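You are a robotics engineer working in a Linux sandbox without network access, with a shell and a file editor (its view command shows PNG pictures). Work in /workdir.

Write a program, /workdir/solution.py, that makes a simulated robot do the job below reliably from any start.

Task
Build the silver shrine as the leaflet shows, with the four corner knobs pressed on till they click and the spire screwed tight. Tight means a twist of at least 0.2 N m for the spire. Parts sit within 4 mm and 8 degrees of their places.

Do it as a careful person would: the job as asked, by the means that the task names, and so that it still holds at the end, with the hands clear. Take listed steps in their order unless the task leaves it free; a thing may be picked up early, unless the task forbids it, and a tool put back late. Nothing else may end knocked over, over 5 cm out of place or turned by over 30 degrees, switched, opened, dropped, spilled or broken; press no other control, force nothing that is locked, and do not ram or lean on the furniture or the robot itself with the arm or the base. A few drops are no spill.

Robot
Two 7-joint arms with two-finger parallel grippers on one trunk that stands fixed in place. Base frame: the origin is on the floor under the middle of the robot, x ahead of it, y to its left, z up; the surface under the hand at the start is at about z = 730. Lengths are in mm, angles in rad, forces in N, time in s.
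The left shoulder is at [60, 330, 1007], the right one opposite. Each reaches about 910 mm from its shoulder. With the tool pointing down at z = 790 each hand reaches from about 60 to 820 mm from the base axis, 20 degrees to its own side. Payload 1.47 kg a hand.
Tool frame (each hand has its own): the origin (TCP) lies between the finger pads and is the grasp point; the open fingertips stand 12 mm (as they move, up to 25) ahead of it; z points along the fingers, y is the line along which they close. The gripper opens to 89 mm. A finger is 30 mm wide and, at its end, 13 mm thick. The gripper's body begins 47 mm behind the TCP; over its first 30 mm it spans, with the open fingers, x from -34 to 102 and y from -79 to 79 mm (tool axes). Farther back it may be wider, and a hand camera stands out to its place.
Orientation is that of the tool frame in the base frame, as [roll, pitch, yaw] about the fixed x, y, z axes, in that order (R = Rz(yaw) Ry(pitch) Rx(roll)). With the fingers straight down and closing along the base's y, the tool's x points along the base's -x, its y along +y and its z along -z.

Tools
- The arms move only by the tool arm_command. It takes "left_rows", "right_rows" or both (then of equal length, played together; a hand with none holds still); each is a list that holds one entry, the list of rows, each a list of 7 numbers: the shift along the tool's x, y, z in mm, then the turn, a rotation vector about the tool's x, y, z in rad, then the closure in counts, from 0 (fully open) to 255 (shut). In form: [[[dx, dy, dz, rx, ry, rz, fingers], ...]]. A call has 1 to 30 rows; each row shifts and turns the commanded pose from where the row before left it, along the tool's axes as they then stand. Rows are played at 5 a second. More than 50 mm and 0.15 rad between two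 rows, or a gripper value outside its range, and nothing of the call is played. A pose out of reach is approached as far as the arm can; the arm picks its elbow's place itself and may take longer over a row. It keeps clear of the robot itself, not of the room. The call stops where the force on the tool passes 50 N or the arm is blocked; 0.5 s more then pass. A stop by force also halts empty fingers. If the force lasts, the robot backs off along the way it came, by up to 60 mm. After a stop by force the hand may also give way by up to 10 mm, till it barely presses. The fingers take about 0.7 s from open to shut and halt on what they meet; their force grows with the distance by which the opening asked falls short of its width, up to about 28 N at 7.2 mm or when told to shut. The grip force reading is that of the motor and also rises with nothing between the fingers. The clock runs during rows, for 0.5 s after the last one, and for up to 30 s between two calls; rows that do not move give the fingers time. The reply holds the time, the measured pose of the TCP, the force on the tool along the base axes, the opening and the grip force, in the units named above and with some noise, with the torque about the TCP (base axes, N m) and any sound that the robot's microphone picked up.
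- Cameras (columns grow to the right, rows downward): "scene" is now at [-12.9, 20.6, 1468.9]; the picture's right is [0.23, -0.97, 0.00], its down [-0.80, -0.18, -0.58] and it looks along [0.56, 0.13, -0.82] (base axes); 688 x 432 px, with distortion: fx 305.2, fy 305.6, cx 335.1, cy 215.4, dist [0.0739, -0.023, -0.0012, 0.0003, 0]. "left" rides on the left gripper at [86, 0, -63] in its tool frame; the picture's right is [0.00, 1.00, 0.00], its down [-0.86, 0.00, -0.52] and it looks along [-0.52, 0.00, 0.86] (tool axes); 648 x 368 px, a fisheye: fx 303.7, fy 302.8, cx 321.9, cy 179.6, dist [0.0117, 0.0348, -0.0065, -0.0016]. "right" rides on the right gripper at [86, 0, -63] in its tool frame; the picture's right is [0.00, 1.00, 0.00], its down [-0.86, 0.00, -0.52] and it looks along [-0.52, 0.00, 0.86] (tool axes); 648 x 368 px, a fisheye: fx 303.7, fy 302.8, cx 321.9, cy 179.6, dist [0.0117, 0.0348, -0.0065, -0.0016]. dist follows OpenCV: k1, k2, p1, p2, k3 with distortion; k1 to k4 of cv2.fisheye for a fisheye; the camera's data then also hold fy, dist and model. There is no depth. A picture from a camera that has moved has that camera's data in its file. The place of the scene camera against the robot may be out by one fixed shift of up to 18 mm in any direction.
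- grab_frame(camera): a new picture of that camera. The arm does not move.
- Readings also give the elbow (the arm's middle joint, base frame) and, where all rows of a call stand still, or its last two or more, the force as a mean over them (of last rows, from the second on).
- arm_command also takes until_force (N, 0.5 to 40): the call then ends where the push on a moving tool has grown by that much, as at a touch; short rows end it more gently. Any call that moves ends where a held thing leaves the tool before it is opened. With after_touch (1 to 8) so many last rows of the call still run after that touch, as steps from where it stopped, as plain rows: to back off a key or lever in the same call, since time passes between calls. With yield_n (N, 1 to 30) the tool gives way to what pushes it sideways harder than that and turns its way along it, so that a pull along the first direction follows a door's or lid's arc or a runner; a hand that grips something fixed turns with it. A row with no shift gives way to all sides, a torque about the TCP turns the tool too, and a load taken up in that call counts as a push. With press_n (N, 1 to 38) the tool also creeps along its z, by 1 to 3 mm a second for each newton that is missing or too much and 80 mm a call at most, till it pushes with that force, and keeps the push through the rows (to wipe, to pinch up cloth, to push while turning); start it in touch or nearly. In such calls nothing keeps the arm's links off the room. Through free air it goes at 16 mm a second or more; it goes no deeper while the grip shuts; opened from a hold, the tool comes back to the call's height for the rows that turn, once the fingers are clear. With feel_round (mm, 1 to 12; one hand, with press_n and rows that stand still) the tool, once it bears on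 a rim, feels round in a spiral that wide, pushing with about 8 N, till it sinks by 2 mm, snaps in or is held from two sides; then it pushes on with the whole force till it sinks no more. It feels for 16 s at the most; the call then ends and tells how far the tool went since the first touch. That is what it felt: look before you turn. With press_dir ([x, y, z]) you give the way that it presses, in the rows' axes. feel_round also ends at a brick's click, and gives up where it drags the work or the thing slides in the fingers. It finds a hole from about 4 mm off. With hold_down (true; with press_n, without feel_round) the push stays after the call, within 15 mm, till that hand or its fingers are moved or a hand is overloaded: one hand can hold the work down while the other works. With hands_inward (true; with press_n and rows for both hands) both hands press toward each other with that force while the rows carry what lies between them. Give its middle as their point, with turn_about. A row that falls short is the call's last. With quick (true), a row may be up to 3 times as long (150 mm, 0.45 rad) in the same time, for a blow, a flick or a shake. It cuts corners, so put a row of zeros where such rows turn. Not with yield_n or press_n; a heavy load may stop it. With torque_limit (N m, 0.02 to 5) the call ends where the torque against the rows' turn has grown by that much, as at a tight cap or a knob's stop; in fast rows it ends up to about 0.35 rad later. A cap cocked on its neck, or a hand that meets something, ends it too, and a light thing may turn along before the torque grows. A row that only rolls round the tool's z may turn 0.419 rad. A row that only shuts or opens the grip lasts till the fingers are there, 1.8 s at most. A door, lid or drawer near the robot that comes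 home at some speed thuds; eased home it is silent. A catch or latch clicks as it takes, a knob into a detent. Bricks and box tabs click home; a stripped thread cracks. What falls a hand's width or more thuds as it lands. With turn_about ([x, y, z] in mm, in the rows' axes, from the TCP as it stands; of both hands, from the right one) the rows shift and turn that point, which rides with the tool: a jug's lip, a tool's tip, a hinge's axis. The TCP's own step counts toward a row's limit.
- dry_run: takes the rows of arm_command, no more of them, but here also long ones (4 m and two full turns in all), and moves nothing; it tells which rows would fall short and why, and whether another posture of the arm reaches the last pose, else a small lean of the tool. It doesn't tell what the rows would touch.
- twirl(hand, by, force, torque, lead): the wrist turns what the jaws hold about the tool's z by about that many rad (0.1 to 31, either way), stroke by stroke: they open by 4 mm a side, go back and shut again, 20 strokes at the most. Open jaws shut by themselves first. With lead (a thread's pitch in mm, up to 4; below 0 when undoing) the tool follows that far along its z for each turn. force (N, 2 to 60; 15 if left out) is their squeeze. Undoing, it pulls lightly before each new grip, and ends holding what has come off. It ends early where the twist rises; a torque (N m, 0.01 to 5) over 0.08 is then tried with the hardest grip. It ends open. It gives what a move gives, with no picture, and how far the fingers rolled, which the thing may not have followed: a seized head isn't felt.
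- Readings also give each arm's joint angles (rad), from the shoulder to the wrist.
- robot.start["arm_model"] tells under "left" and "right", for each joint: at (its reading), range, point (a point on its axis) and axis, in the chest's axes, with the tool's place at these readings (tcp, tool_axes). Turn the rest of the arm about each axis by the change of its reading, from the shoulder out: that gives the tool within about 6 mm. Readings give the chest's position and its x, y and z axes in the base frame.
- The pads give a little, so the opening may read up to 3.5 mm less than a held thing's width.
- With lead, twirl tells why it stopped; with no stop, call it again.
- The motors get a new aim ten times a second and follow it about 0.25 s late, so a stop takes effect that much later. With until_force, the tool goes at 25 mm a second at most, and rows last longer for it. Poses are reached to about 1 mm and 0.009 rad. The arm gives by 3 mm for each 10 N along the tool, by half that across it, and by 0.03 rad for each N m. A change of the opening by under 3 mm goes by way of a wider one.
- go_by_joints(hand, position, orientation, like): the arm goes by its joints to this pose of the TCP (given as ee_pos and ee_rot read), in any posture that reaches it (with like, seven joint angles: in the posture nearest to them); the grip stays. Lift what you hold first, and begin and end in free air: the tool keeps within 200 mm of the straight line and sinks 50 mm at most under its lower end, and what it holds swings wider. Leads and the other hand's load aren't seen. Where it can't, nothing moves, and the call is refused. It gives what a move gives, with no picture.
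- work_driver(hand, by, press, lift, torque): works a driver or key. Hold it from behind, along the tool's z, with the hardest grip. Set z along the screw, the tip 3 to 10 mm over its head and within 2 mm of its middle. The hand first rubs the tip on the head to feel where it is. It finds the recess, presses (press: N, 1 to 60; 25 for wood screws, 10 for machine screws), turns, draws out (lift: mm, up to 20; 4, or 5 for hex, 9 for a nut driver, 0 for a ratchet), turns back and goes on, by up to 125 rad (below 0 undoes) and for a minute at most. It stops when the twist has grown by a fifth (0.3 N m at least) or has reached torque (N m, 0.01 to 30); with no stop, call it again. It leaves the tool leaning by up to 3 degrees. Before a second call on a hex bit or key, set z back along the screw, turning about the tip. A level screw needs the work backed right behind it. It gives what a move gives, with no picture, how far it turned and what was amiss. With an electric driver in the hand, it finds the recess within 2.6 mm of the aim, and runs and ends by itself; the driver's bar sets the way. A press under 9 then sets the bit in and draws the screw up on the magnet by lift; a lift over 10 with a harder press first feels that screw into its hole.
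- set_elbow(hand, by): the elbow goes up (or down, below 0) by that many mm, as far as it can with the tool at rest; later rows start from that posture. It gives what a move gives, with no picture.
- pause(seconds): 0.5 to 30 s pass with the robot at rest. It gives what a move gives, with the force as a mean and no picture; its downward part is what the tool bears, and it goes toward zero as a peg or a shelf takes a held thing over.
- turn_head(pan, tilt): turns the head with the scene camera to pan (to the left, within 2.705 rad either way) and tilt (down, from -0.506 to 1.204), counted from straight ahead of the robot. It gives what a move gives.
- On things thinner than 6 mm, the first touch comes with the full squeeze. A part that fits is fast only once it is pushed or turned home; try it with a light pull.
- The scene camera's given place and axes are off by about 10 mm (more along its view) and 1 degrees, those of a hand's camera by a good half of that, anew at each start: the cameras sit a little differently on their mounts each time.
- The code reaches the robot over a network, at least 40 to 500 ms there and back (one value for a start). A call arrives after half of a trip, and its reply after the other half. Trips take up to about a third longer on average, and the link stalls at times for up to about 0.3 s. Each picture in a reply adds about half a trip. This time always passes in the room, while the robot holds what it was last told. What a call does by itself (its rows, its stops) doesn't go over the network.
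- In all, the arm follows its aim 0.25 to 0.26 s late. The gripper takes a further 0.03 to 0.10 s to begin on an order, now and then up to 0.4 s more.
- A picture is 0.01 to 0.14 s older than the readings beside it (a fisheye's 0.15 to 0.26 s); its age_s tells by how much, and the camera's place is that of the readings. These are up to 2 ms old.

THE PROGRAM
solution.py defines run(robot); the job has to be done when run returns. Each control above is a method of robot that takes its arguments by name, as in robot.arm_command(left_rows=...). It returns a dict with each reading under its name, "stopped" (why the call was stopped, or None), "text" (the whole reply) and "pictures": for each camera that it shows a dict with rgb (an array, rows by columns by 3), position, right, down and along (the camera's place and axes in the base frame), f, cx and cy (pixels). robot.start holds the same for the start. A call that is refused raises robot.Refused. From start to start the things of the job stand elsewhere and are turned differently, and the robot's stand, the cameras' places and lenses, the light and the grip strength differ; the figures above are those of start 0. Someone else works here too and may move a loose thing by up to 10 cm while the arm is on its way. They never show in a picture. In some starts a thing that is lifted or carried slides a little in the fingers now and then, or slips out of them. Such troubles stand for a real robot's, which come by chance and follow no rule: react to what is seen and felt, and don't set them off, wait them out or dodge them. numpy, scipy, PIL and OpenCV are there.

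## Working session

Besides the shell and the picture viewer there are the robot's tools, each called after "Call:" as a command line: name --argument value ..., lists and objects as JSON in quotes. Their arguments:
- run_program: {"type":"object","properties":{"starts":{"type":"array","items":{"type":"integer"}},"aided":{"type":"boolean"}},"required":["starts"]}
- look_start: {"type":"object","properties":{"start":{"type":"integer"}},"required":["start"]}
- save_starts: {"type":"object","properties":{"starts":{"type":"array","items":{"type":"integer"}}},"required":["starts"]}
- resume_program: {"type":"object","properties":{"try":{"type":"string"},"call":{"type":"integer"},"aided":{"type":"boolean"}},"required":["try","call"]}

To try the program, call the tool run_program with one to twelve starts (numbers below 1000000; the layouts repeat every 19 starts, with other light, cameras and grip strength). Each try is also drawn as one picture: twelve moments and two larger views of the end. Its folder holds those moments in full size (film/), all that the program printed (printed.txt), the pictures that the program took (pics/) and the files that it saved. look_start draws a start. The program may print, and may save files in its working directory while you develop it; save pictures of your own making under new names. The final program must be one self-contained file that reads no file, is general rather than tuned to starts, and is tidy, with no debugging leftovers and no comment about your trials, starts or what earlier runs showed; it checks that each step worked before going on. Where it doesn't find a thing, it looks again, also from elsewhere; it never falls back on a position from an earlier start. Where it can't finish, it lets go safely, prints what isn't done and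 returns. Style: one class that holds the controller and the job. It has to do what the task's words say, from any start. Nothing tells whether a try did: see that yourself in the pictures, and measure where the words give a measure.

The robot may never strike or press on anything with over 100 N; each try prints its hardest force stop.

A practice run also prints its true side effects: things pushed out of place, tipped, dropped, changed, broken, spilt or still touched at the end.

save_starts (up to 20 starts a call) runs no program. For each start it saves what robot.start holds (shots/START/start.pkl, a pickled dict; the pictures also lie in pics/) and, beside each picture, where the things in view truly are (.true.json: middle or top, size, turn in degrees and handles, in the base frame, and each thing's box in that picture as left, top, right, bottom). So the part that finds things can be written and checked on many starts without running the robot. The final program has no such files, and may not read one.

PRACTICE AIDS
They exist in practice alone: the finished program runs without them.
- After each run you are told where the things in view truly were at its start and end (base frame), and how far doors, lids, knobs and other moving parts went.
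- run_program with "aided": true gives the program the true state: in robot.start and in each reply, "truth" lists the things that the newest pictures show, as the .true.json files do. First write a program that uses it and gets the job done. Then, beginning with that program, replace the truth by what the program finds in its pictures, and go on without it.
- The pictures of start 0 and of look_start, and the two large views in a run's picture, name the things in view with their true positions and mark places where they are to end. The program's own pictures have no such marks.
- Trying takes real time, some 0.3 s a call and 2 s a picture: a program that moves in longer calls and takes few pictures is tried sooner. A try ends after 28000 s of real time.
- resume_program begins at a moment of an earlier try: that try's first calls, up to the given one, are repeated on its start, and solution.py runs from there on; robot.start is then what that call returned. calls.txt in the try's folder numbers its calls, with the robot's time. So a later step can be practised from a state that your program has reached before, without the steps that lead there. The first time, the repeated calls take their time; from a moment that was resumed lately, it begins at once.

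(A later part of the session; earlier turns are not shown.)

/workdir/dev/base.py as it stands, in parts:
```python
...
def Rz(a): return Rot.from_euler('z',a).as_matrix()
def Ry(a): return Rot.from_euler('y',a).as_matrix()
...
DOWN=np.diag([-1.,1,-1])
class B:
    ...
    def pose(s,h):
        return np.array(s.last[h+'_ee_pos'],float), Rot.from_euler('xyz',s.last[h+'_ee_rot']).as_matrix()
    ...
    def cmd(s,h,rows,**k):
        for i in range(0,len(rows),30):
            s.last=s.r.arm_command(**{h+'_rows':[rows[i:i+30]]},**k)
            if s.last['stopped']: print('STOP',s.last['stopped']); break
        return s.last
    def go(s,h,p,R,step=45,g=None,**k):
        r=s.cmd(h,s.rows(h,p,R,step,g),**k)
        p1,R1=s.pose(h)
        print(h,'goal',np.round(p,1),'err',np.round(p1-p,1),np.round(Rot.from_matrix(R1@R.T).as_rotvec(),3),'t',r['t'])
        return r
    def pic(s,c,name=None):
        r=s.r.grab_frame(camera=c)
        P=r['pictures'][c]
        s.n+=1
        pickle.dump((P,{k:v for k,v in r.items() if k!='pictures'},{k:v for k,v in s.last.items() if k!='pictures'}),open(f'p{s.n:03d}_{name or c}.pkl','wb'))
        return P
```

View /workdir/runs/002_start2/film.png

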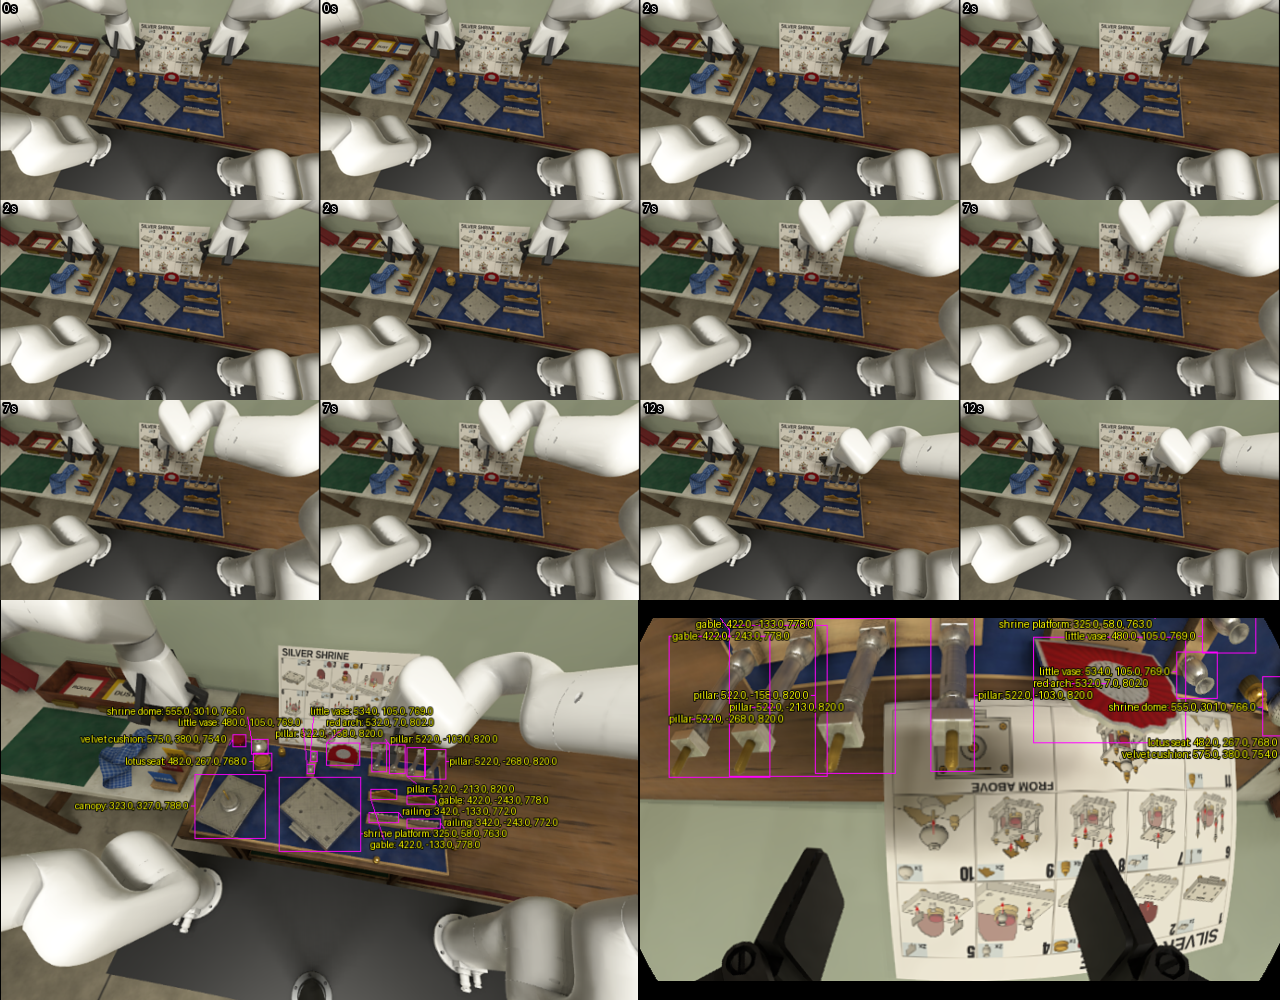

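```bash
cd /workdir; python3 -c "
from PIL import Image
a=Image.open('runs/002_start2/pics/011_right.png').rotate(180).resize((1296,736),Image.LANCZOS)
b=Image.open('runs/002_start2/pics/013_right.png').rotate(180).resize((1296,736),Image.LANCZOS)
W=Image.new('RGB',(1296,1472));W.paste(a,(0,0));W.paste(b,(0,736));W.save('/tmp/a.png')"; cat runs/002_start2/pics/01[13]_right.json
```

```text
{"position": [417.9, 40.1, 1034.9], "right": [0.0034, 1.0, 0.0006], "down": [0.4965, -0.0023, 0.8681], "along": [0.8681, -0.0027, -0.4965], "f": 303.7, "cx": 321.9, "cy": 179.6, "fy": 302.8, "dist": [0.0117, 0.0348, -0.0065, -0.0016], "model": "fisheye", "age_s": 0.184}{"position": [411.3, 39.6, 964.9], "right": [-0.0052, 1.0, 0.0031], "down": [0.5014, -0.0002, 0.8652], "along": [0.8652, 0.006, -0.5014], "f": 303.7, "cx": 321.9, "cy": 179.6, "fy": 302.8, "dist": [0.0117, 0.0348, -0.0065, -0.0016], "model": "fisheye", "age_s": 0.206}
```

View /tmp/a.png

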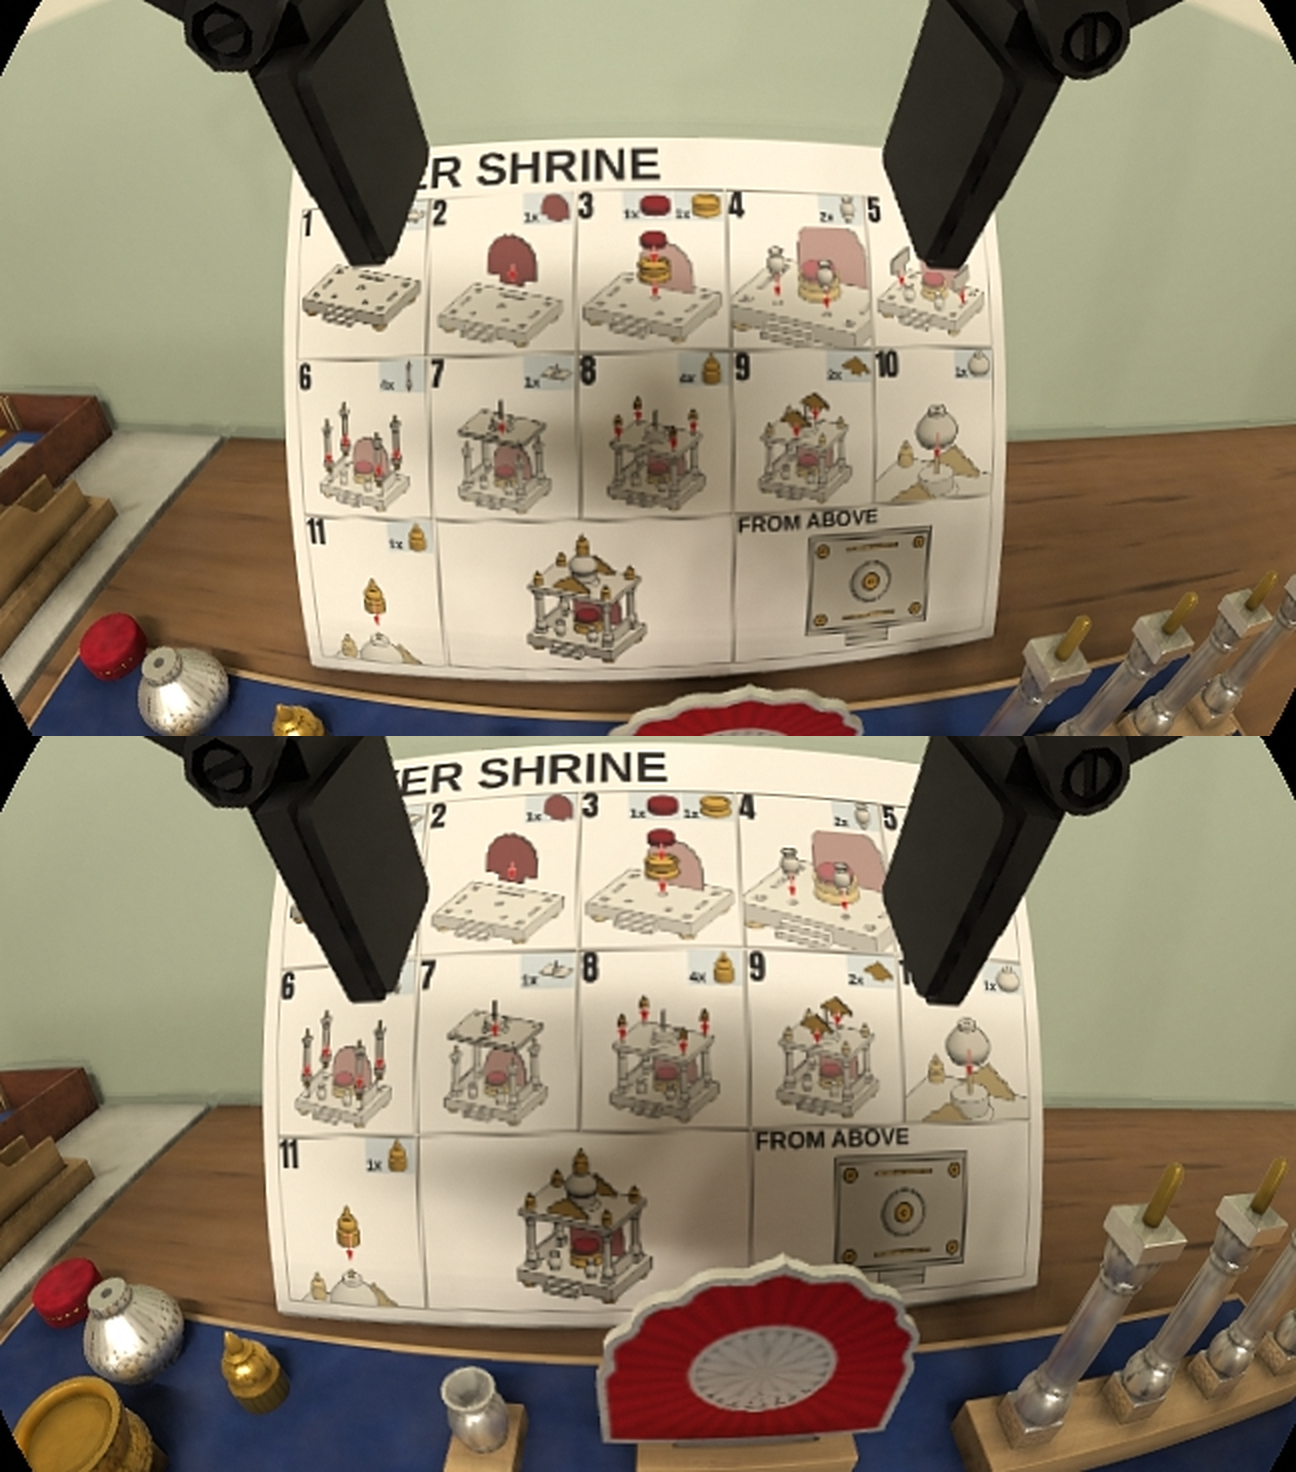

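```bash
cd /workdir; python3 -c "
import json
for s in range(19):
    for c in ['scene']:
        for t in json.load(open(f'shots/{s}/pics/000_{c}.true.json'))['things']:
            if t['tilt'] or (t['name'] in('shrine dome','velvet cushion') and t['foot_top_z'][0]!=745): print(s,t)
    print(s,open(f'shots/{s}/pics/000_left.json').read()[150:], open(f'shots/{s}/pics/000_right.json').read()[150:])
"
cat dev/base.py > solution.py; cat >> solution.py <<'EOF'
def run(robot):
    b=B(robot)
    def show(tag,h):
        p,R=b.pose(h); print(tag,b.last['t'],p,np.round(Rot.from_matrix(R@DOWN.T).as_rotvec(),4),b.last[h+'_force'])
    h='right'
    show('start',h)
    for k in range(3):
        b.cmd(h,[[0,0,0,0,0,0,0]]); show('zero',h)
    for d in [(40,0,0),(0,40,0),(0,0,40),(-40,0,0),(0,-40,0),(0,0,-40),(1,0,0),(1,0,0),(0.5,0,0),(0.5,0,0),(-0.5,0,0),(-0.5,0,0),(-1,0,0),(-1,0,0)]:
        b.cmd(h,[[*d,0,0,0,0]]); show(str(d),h)
        b.last=robot.pause(seconds=0.5); show('  pause',h)
        b.cmd(h,[[0,0,0,0,0,0,0]]); show('  zero',h)
    def view(h,tgt,dist,yaw,pitch,name=None):
        R=Rz(yaw)@Ry(pitch)@DOWN
        al=R@np.array([-0.5165,0,0.8563]); cam=np.array(tgt)-dist*al
        p=cam-R@np.array([86,0,-63])
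        b.go(h,p,R); b.last=robot.pause(seconds=0.5); b.pic(h,name)
    b.go('left',[330,480,1060],DOWN)
    T=(325,58,775)
    for dist,yaw,pitch in [(300,0,0),(300,0,0.5),(250,0.6,0.3),(250,1.2,0),(250,1.8,0.3),(200,1.2,0.5),(200,0.6,0.5),(200,0,0.5),(250,-0.6,0.2),(250,-1.2,0.2),(200,-0.5,0.5),(190,0,0)]:
        view(h,T,dist,yaw,pitch)
    b.go(h,[400,-100,1000],DOWN)
    for T in [(342,-133,775),(422,-133,780),(422,-243,780),(342,-243,775)]:
        view(h,T,180,0,0)
    b.go(h,[400,-100,1000],DOWN)
    R=Ry(-0.7)@DOWN
    for p in [(570,-40,1000),(570,40,1000),(570,120,1000),(560,120,930),(560,40,930),(560,-30,930)]:
        b.go('right',p,R); b.last=robot.pause(seconds=0.5); b.pic('right','leaf')
EOF
```

```text
0 , "cx": 321.9, "cy": 179.6, "fy": 302.8, "dist": [0.0117, 0.0348, -0.0065, -0.0016], "model": "fisheye", "age_s": 0.242}  "cx": 321.9, "cy": 179.6, "fy": 302.8, "dist": [0.0117, 0.0348, -0.0065, -0.0016], "model": "fisheye", "age_s": 0.158}
1  "cx": 321.9, "cy": 179.6, "fy": 302.8, "dist": [0.0117, 0.0348, -0.0065, -0.0016], "model": "fisheye", "age_s": 0.181} x": 321.9, "cy": 179.6, "fy": 302.8, "dist": [0.0117, 0.0348, -0.0065, -0.0016], "model": "fisheye", "age_s": 0.186}
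2 "cx": 321.9, "cy": 179.6, "fy": 302.8, "dist": [0.0117, 0.0348, -0.0065, -0.0016], "model": "fisheye", "age_s": 0.186} 3.7, "cx": 321.9, "cy": 179.6, "fy": 302.8, "dist": [0.0117, 0.0348, -0.0065, -0.0016], "model": "fisheye", "age_s": 0.198}
3 {'name': 'velvet cushion', 'centre': [589.0, 271.0, 749.0], 'size': [45.0, 45.0, 18.0], 'yaw': -117.0, 'tilt': 36, 'foot_top_z': [724.0, 775.0], 'box': [253, 140, 270, 149]}
3 .7, "cx": 321.9, "cy": 179.6, "fy": 302.8, "dist": [0.0117, 0.0348, -0.0065, -0.0016], "model": "fisheye", "age_s": 0.193} , "cx": 321.9, "cy": 179.6, "fy": 302.8, "dist": [0.0117, 0.0348, -0.0065, -0.0016], "model": "fisheye", "age_s": 0.183}
4 "cx": 321.9, "cy": 179.6, "fy": 302.8, "dist": [0.0117, 0.0348, -0.0065, -0.0016], "model": "fisheye", "age_s": 0.214} "cx": 321.9, "cy": 179.6, "fy": 302.8, "dist": [0.0117, 0.0348, -0.0065, -0.0016], "model": "fisheye", "age_s": 0.202}
5 7, "cx": 321.9, "cy": 179.6, "fy": 302.8, "dist": [0.0117, 0.0348, -0.0065, -0.0016], "model": "fisheye", "age_s": 0.224} "cx": 321.9, "cy": 179.6, "fy": 302.8, "dist": [0.0117, 0.0348, -0.0065, -0.0016], "model": "fisheye", "age_s": 0.183}
6 "cx": 321.9, "cy": 179.6, "fy": 302.8, "dist": [0.0117, 0.0348, -0.0065, -0.0016], "model": "fisheye", "age_s": 0.199} , "cx": 321.9, "cy": 179.6, "fy": 302.8, "dist": [0.0117, 0.0348, -0.0065, -0.0016], "model": "fisheye", "age_s": 0.163}
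7 , "cx": 321.9, "cy": 179.6, "fy": 302.8, "dist": [0.0117, 0.0348, -0.0065, -0.0016], "model": "fisheye", "age_s": 0.182}  "cx": 321.9, "cy": 179.6, "fy": 302.8, "dist": [0.0117, 0.0348, -0.0065, -0.0016], "model": "fisheye", "age_s": 0.19}
8 7, "cx": 321.9, "cy": 179.6, "fy": 302.8, "dist": [0.0117, 0.0348, -0.0065, -0.0016], "model": "fisheye", "age_s": 0.204} 7, "cx": 321.9, "cy": 179.6, "fy": 302.8, "dist": [0.0117, 0.0348, -0.0065, -0.0016], "model": "fisheye", "age_s": 0.194}
9 {'name': 'shrine dome', 'centre': [585.0, 478.0, 760.0], 'size': [56.0, 56.0, 42.0], 'yaw': -32.0, 'tilt': 38, 'foot_top_z': [719.0, 801.0], 'box': [186, 160, 206, 177]}
9 , "cx": 321.9, "cy": 179.6, "fy": 302.8, "dist": [0.0117, 0.0348, -0.0065, -0.0016], "model": "fisheye", "age_s": 0.199} 7, "cx": 321.9, "cy": 179.6, "fy": 302.8, "dist": [0.0117, 0.0348, -0.0065, -0.0016], "model": "fisheye", "age_s": 0.158}
10 {'name': 'velvet cushion', 'centre': [655.0, 368.0, 747.0], 'size': [45.0, 45.0, 18.0], 'yaw': 70.0, 'tilt': 25, 'foot_top_z': [726.0, 767.0], 'box': [251, 153, 263, 162]}
10 7, "cx": 321.9, "cy": 179.6, "fy": 302.8, "dist": [0.0117, 0.0348, -0.0065, -0.0016], "model": "fisheye", "age_s": 0.177} .7, "cx": 321.9, "cy": 179.6, "fy": 302.8, "dist": [0.0117, 0.0348, -0.0065, -0.0016], "model": "fisheye", "age_s": 0.194}
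11 "cx": 321.9, "cy": 179.6, "fy": 302.8, "dist": [0.0117, 0.0348, -0.0065, -0.0016], "model": "fisheye", "age_s": 0.201}  "cx": 321.9, "cy": 179.6, "fy": 302.8, "dist": [0.0117, 0.0348, -0.0065, -0.0016], "model": "fisheye", "age_s": 0.2}
12 "cx": 321.9, "cy": 179.6, "fy": 302.8, "dist": [0.0117, 0.0348, -0.0065, -0.0016], "model": "fisheye", "age_s": 0.2} 7, "cx": 321.9, "cy": 179.6, "fy": 302.8, "dist": [0.0117, 0.0348, -0.0065, -0.0016], "model": "fisheye", "age_s": 0.219}
13 {'name': 'shrine dome', 'centre': [602.0, 312.0, 760.0], 'size': [56.0, 56.0, 42.0], 'yaw': 9.0, 'tilt': 37, 'foot_top_z': [724.0, 796.0], 'box': [267, 159, 287, 176]}
13 7, "cx": 321.9, "cy": 179.6, "fy": 302.8, "dist": [0.0117, 0.0348, -0.0065, -0.0016], "model": "fisheye", "age_s": 0.189} .7, "cx": 321.9, "cy": 179.6, "fy": 302.8, "dist": [0.0117, 0.0348, -0.0065, -0.0016], "model": "fisheye", "age_s": 0.172}
14 {'name': 'shrine dome', 'centre': [535.0, 490.0, 759.0], 'size': [56.0, 56.0, 42.0], 'yaw': -149.0, 'tilt': 30, 'foot_top_z': [722.0, 797.0], 'box': [216, 169, 236, 187]}
14 7, "cx": 321.9, "cy": 179.6, "fy": 302.8, "dist": [0.0117, 0.0348, -0.0065, -0.0016], "model": "fisheye", "age_s": 0.182} 7, "cx": 321.9, "cy": 179.6, "fy": 302.8, "dist": [0.0117, 0.0348, -0.0065, -0.0016], "model": "fisheye", "age_s": 0.228}
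15 7, "cx": 321.9, "cy": 179.6, "fy": 302.8, "dist": [0.0117, 0.0348, -0.0065, -0.0016], "model": "fisheye", "age_s": 0.24} cx": 321.9, "cy": 179.6, "fy": 302.8, "dist": [0.0117, 0.0348, -0.0065, -0.0016], "model": "fisheye", "age_s": 0.252}
16 , "cx": 321.9, "cy": 179.6, "fy": 302.8, "dist": [0.0117, 0.0348, -0.0065, -0.0016], "model": "fisheye", "age_s": 0.16} , "cx": 321.9, "cy": 179.6, "fy": 302.8, "dist": [0.0117, 0.0348, -0.0065, -0.0016], "model": "fisheye", "age_s": 0.241}
17 7, "cx": 321.9, "cy": 179.6, "fy": 302.8, "dist": [0.0117, 0.0348, -0.0065, -0.0016], "model": "fisheye", "age_s": 0.253}  "cx": 321.9, "cy": 179.6, "fy": 302.8, "dist": [0.0117, 0.0348, -0.0065, -0.0016], "model": "fisheye", "age_s": 0.208}
18 .7, "cx": 321.9, "cy": 179.6, "fy": 302.8, "dist": [0.0117, 0.0348, -0.0065, -0.0016], "model": "fisheye", "age_s": 0.186} .7, "cx": 321.9, "cy": 179.6, "fy": 302.8, "dist": [0.0117, 0.0348, -0.0065, -0.0016], "model": "fisheye", "age_s": 0.168}
```

Call:
run_program --starts '[2]' --aided true

```text
start 2: the program ran to its end; ended at 122 s after 114 calls; force stops 0; side effects: none; picture: runs/003_start2/film.png
truly, at the start (base frame, mm): shrine platform middle [325.0, 58.0, 763.0], turned -123.0 degrees; pillar middle [522.0, -103.0, 820.0], turned -90.0 degrees; pillar middle [522.0, -158.0, 820.0], turned -90.0 degrees; pillar middle [522.0, -213.0, 820.0], turned -90.0 degrees; pillar middle [522.0, -268.0, 820.0], turned -90.0 degrees; railing middle [342.0, -133.0, 772.0], turned -90.0 degrees; railing middle [342.0, -243.0, 772.0], turned -90.0 degrees; red arch middle [532.0, 7.0, 802.0], turned -90.0 degrees; lotus seat middle [482.0, 267.0, 768.0], turned -90.0 degrees; velvet cushion middle [575.0, 380.0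, 754.0], turned 45.0 degrees; little vase middle [480.0, 105.0, 769.0], turned -90.0 degrees; little vase middle [534.0, 105.0, 769.0], turned -90.0 degrees; canopy middle [323.0, 327.0, 788.0], turned 164.0 degrees; shrine dome middle [555.0, 301.0, 766.0], turned -100.0 degrees; gable middle [422.0, -133.0, 778.0], turned -90.0 degrees; gable middle [422.0, -243.0, 778.0], turned -90.0 degrees
truly, at the end (base frame, mm): shrine platform middle [325.0, 58.0, 763.0], turned -123.0 degrees; pillar middle [522.0, -103.0, 820.0], turned -90.0 degrees; pillar middle [522.0, -158.0, 820.0], turned -90.0 degrees; pillar middle [522.0, -213.0, 820.0], turned -90.0 degrees; pillar middle [522.0, -268.0, 820.0], turned -90.0 degrees; railing middle [342.0, -133.0, 772.0], turned -90.0 degrees; railing middle [342.0, -243.0, 772.0], turned -90.0 degrees; red arch middle [532.0, 7.0, 802.0], turned -90.0 degrees; lotus seat middle [482.0, 267.0, 768.0], turned -90.0 degrees; velvet cushion middle [575.0, 380.0, 754.0], turned 45.0 degrees; little vase middle [480.0, 105.0, 769.0], turned -90.0 degrees; little vase middle [534.0, 105.0, 769.0], turned -90.0 degrees; canopy middle [323.0, 327.0, 788.0], turned 164.0 degrees; shrine dome middle [555.0, 301.0, 766.0], turned -100.0 degrees; gable middle [422.0, -133.0, 778.0], turned -90.0 degrees; gable middle [422.0, -243.0, 778.0], turned -90.0 degrees
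 -0.5]
(-1, 0, 0) 40.1 [ 432.4 -163.1 1066.5] [-0.0006 -0.002   0.0004] [1.0, 0.5, -0.7]
  pause 41.3 [ 432.4 -163.2 1066.4] [-0.0006 -0.002   0.0004] [0.9, 0.3, 0.0]
  zero 42.1 [ 432.4 -163.2 1066.4] [-0.0006 -0.002   0.0004] [-0.2, -0.7, 0.0]
(-1, 0, 0) 43.0 [ 433.9 -163.4 1067. ] [-0.0006 -0.002  -0.0016] [-0.5, 0.5, 0.3]
  pause 44.2 [ 433.7 -163.  1067. ] [-0.0006 -0.002   0.0004] [0.2, 0.0, 0.3]
  zero 45.1 [ 433.7 -163.  1067. ] [-0.0006 -0.002   0.0004] [0.1, -0.1, -0.2]
left goal [ 330  480 1060] err [-2.5  0.9  1.6] [-0.004 -0.002 -0.002] t 47.1
right goal [256.   58.  968.9] err [-0.5  1.   2.8] [-0.001 -0.002  0.   ] t 50.0
right goal [357.4  58.  978.2] err [ 2.  -0.5 -3.2] [0.001 0.003 0.001] t 53.6
right goal [327.8  59.9 932.1] err [-1.3  0.3 -0.5] [ 0.004  0.002 -0.001] t 56.7
right goal [309.4  17.8 926.1] err [-1.2  0.1  1. ] [ 0.001 -0.009  0.004] t 61.8
right goal [324.2  61.4 932.1] err [ 1.3 -0.7 -0.1] [0.004 0.013 0.003] t 65.0
right goal [338.3  92.2 878.3] err [-0.7  0.6 -0. ] [-0.004  0.    -0.006] t 68.3
right goal [355.3  78.7 878.3] err [-0.8 -0.8 -0.6] [ 0.004 -0.003 -0.   ] t 71.4
right goal [361.7  58.  878.3] err [-0.2  1.3  0.2] [-0.001 -0.001 -0.   ] t 74.7
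right goal [314.9  64.9 931.6] err [ 0.2 -0.   0.2] [ 0.003 -0.001 -0.006] t 77.8
right goal [320.6  69.4 931.6] err [ 1.   0.2 -0.5] [-0.008  0.004 -0.003] t 80.9
right goal [357.2  40.4 878.3] err [-0.  -1.2 -0.9] [ 0.002 -0.003  0.001] t 84.4
right goal [312.9  58.  874.7] err [-0.3  2.3  1.1] [-0.002  0.005  0.002] t 87.7
right goal [ 400 -100 1000] err [-2.  -2.2  1.1] [ 0.002 -0.007  0.006] t 90.8
right goal [ 335.  -133.   866.1] err [0.8 4.6 0.4] [-0.005  0.002 -0.006] t 92.3
right goal [ 415.  -133.   871.1] err [ 1.1 -1.7  0.1] [0.006 0.    0.006] t 94.8
right goal [ 415.  -243.   871.1] err [-0.4  1.2  0.9] [-0.004 -0.     0.002] t 98.3
right goal [ 335.  -243.   866.1] err [ 1.2 -3.8 -3.1] [-0.004 -0.     0.002] t 101.5
right goal [ 400 -100 1000] err [-1.3 -0.7  1.7] [0.004 0.002 0.   ] t 105.4
right goal [ 570  -40 1000] err [ 3.1 -0.6  1.3] [-0.005  0.006 -0.005] t 107.2
right goal [ 570   40 1000] err [-3.3 -1.5  0.4] [-0.001 -0.003 -0.003] t 109.9
right goal [ 570  120 1000] err [-0.4  3.2  2.7] [ 0.003  0.005 -0.003] t 113.2
right goal [560 120 930] err [-0.3  1.5 -0.2] [ 0.005 -0.001  0.008] t 115.7
right goal [560  40 930] err [ 0.3 -2.1 -0.8] [-0.001 -0.003 -0.005] t 118.3
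right goal [560 -30 930] err [0.1 0.1 0.2] [-0.003  0.002  0.006] t 120.8
```

```bash
cd /workdir; cat $(ls -d runs/* | tail -1)/printed.txt
```

```text
start 0.0 [ 433.7 -162.2 1066.6] [-0.0006 -0.002  -0.0006] [-0.3, 0.6, -1.1]
zero 0.9 [ 433.6 -162.4 1066.5] [-0.0006 -0.002  -0.0006] [0.0, -0.7, -0.4]
zero 1.7 [ 433.6 -162.4 1066.5] [-0.0006 -0.002  -0.0006] [0.8, -0.4, 0.2]
zero 2.6 [ 433.6 -162.4 1066.5] [-0.0006 -0.002  -0.0006] [0.8, 0.3, -0.9]
(40, 0, 0) 3.5 [ 390.1 -160.6 1066.7] [ 0.0006 -0.005  -0.0006] [-0.5, -0.1, 0.1]
  pause 4.6 [ 390.9 -161.  1066.8] [-0.0006 -0.002   0.0004] [-0.6, -0.2, -0.8]
  zero 5.5 [ 390.9 -160.9 1066.8] [-0.0006 -0.002   0.0004] [0.3, 0.6, -0.4]
(0, 40, 0) 6.4 [ 392.  -121.8 1066.9] [-0.0016  0.     -0.0016] [-0.4, -0.1, -0.2]
  pause 7.6 [ 391.6 -121.  1066.9] [-0.0006 -0.002   0.0004] [0.8, 0.4, 0.2]
  zero 8.4 [ 391.5 -121.  1066.9] [-0.0006 -0.002   0.0004] [0.3, -0.6, -0.2]
(0, 0, 40) 9.3 [ 390.3 -122.6 1024.5] [-0.0016 -0.      0.0004] [-0.4, 0.3, -0.2]
  pause 10.5 [ 390.1 -122.8 1024.6] [-0.0006 -0.002   0.0004] [0.2, -0.6, 0.4]
  zero 11.3 [ 390.2 -122.8 1024.6] [-0.0006 -0.002   0.0004] [0.9, 0.7, 0.2]
(-40, 0, 0) 12.4 [ 433.6 -123.  1025.4] [-0.0006 -0.      0.0004] [-0.2, 0.8, -0.5]
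  pause 13.5 [ 433.4 -123.1 1025.3] [-0.0006 -0.002   0.0004] [0.9, 0.7, -0.2]
  zero 14.4 [ 433.4 -123.1 1025.3] [-0.0006 -0.002   0.0004] [-0.8, 0.4, 0.3]
(0, -40, 0) 16.0 [ 432.4 -161.1 1026. ] [-0.0006 -0.002   0.0004] [0.0, 0.5, -0.2]
  pause 17.2 [ 432.5 -161.1 1026. ] [-0.0006 -0.002   0.0004] [0.2, 0.0, -0.9]
  zero 18.8 [ 432.8 -162.1 1026. ] [-0.0006 -0.002   0.0004] [0.5, -0.4, -0.1]
(0, 0, -40) 19.7 [ 431.9 -163.9 1065.5] [ 0.0016 -0.002   0.0004] [-0.2, 1.0, 0.0]
  pause 20.9 [ 432.1 -164.  1065.6] [-0.0006 -0.002   0.0004] [0.2, 0.6, 0.1]
  zero 21.8 [ 432.1 -164.  1065.6] [-0.0006 -0.002   0.0004] [-0.6, -0.5, 0.3]
(1, 0, 0) 22.6 [ 431.3 -164.2 1066.6] [-0.0006 -0.002   0.0004] [-0.7, 0.8, -0.8]
  pause 23.8 [ 431.2 -164.1 1066.6] [-0.0006 -0.002   0.0004] [0.6, -0.7, 0.2]
  zero 24.7 [ 431.2 -164.1 1066.6] [-0.0006 -0.002   0.0004] [-0.1, -0.9, 0.9]
(1, 0, 0) 25.5 [ 430.  -163.4 1066.6] [-0.0006 -0.002   0.0004] [0.3, 0.3, 0.1]
  pause 26.7 [ 430.  -163.4 1066.6] [-0.0006 -0.002   0.0004] [0.5, -0.1, 0.2]
  zero 27.6 [ 430.  -163.4 1066.6] [-0.0006 -0.002   0.0004] [-0.1, 0.5, -0.3]
(0.5, 0, 0) 28.4 [ 430.  -163.4 1066.6] [-0.0006 -0.002   0.0004] [0.1, 0.5, 0.3]
  pause 29.6 [ 430.  -163.4 1066.6] [-0.0006 -0.002   0.0004] [-0.3, 0.1, -0.1]
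  zero 30.5 [ 430.  -163.4 1066.6] [-0.0006 -0.002   0.0004] [0.0, -0.1, -0.3]
(0.5, 0, 0) 31.4 [ 430.  -163.4 1066.6] [-0.0006 -0.002   0.0004] [1.0, 0.0, 0.0]
  pause 32.5 [ 430.  -163.4 1066.6] [-0.0006 -0.002   0.0004] [-0.2, -0.1, -0.2]
  zero 33.4 [ 430.  -163.4 1066.6] [-0.0006 -0.002   0.0004] [0.0, -0.5, 0.3]
(-0.5, 0, 0) 34.3 [ 430.  -163.4 1066.6] [-0.0006 -0.002   0.0004] [0.3, 0.1, 1.0]
  pause 35.5 [ 430.  -163.4 1066.6] [-0.0006 -0.002   0.0004] [0.7, -1.0, -0.6]
  zero 36.3 [ 430.  -163.4 1066.6] [-0.0006 -0.002   0.0004] [0.2, -0.3, 1.1]
(-0.5, 0, 0) 37.2 [ 431.3 -163.2 1066.4] [-0.0006 -0.002   0.0004] [0.7, -0.1, -0.5]
  pause 38.4 [ 431.3 -163.2 1066.4] [-0.0006 -0.002   0.0004] [0.4, 0.3, 0.1]
  zero 39.2 [ 431.3 -163.2 1066.4] [-0.0006 -0.002   0.0004] [-0.2, 0.1, -0.5]
(-1, 0, 0) 40.1 [ 432.4 -163.1 1066.5] [-0.0006 -0.002   0.0004] [1.0, 0.5, -0.7]
  pause 41.3 [ 432.4 -163.2 1066.4] [-0.0006 -0.002   0.0004] [0.9, 0.3, 0.0]
  zero 42.1 [ 432.4 -163.2 1066.4] [-0.0006 -0.002   0.0004] [-0.2, -0.7, 0.0]
(-1, 0, 0) 43.0 [ 433.9 -163.4 1067. ] [-0.0006 -0.002  -0.0016] [-0.5, 0.5, 0.3]
  pause 44.2 [ 433.7 -163.  1067. ] [-0.0006 -0.002   0.0004] [0.2, 0.0, 0.3]
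  zero 45.1 [ 433.7 -163.  1067. ] [-0.0006 -0.002   0.0004] [0.1, -0.1, -0.2]
left goal [ 330  480 1060] err [-2.5  0.9  1.6] [-0.004 -0.002 -0.002] t 47.1
right goal [256.   58.  968.9] err [-0.5  1.   2.8] [-0.001 -0.002  0.   ] t 50.0
right goal [357.4  58.  978.2] err [ 2.  -0.5 -3.2] [0.001 0.003 0.001] t 53.6
right goal [327.8  59.9 932.1] err [-1.3  0.3 -0.5] [ 0.004  0.002 -0.001] t 56.7
right goal [309.4  17.8 926.1] err [-1.2  0.1  1. ] [ 0.001 -0.009  0.004] t 61.8
right goal [324.2  61.4 932.1] err [ 1.3 -0.7 -0.1] [0.004 0.013 0.003] t 65.0
right goal [338.3  92.2 878.3] err [-0.7  0.6 -0. ] [-0.004  0.    -0.006] t 68.3
right goal [355.3  78.7 878.3] err [-0.8 -0.8 -0.6] [ 0.004 -0.003 -0.   ] t 71.4
right goal [361.7  58.  878.3] err [-0.2  1.3  0.2] [-0.001 -0.001 -0.   ] t 74.7
right goal [314.9  64.9 931.6] err [ 0.2 -0.   0.2] [ 0.003 -0.001 -0.006] t 77.8
right goal [320.6  69.4 931.6] err [ 1.   0.2 -0.5] [-0.008  0.004 -0.003] t 80.9
right goal [357.2  40.4 878.3] err [-0.  -1.2 -0.9] [ 0.002 -0.003  0.001] t 84.4
right goal [312.9  58.  874.7] err [-0.3  2.3  1.1] [-0.002  0.005  0.002] t 87.7
right goal [ 400 -100 1000] err [-2.  -2.2  1.1] [ 0.002 -0.007  0.006] t 90.8
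right goal [ 335.  -133.   866.1] err [0.8 4.6 0.4] [-0.005  0.002 -0.006] t 92.3
right goal [ 415.  -133.   871.1] err [ 1.1 -1.7  0.1] [0.006 0.    0.006] t 94.8
right goal [ 415.  -243.   871.1] err [-0.4  1.2  0.9] [-0.004 -0.     0.002] t 98.3
right goal [ 335.  -243.   866.1] err [ 1.2 -3.8 -3.1] [-0.004 -0.     0.002] t 101.5
right goal [ 400 -100 1000] err [-1.3 -0.7  1.7] [0.004 0.002 0.   ] t 105.4
right goal [ 570  -40 1000] err [ 3.1 -0.6  1.3] [-0.005  0.006 -0.005] t 107.2
right goal [ 570   40 1000] err [-3.3 -1.5  0.4] [-0.001 -0.003 -0.003] t 109.9
right goal [ 570  120 1000] err [-0.4  3.2  2.7] [ 0.003  0.005 -0.003] t 113.2
right goal [560 120 930] err [-0.3  1.5 -0.2] [ 0.005 -0.001  0.008] t 115.7
right goal [560  40 930] err [ 0.3 -2.1 -0.8] [-0.001 -0.003 -0.005] t 118.3
right goal [560 -30 930] err [0.1 0.1 0.2] [-0.003  0.002  0.006] t 120.8
```

```bash
cd /workdir; cat > dev/mont.py <<'EOF'
import sys,pickle,glob,numpy as np,cv2
def load(f):
    if f.endswith('.pkl'): return pickle.load(open(f,'rb'))[0]['rgb'][:,:,::-1]
    return cv2.imread(f)
def mont(ims,cols,out,scale=1,rot=False):
    ims=[cv2.resize(i[::-1,::-1] if rot else i,None,fx=scale,fy=scale,interpolation=cv2.INTER_CUBIC if scale>1 else cv2.INTER_AREA) for i in ims]
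    h=max(i.shape[0] for i in ims); w=max(i.shape[1] for i in ims)
    rows=(len(ims)+cols-1)//cols
    W=np.zeros((rows*h,cols*w,3),np.uint8)
    for k,i in enumerate(ims): W[(k//cols)*h:(k//cols)*h+i.shape[0],(k%cols)*w:(k%cols)*w+i.shape[1]]=i
    cv2.imwrite(out,W)
if __name__=='__main__':
    out,cols,scale,rot=sys.argv[1],int(sys.argv[2]),float(sys.argv[3]),int(sys.argv[4])
    mont([load(f) for f in sys.argv[5:]],cols,out,scale,rot)
EOF
python3 dev/mont.py /tmp/a.png 2 1.5 1 runs/003_start2/p0{17,18,19,20,21,22}*.pkl;  python3 dev/mont.py /tmp/b.png 2 1.5 1 runs/003_start2/p0{08,12,13,14}*.pkl
```

```text
(no output)
```

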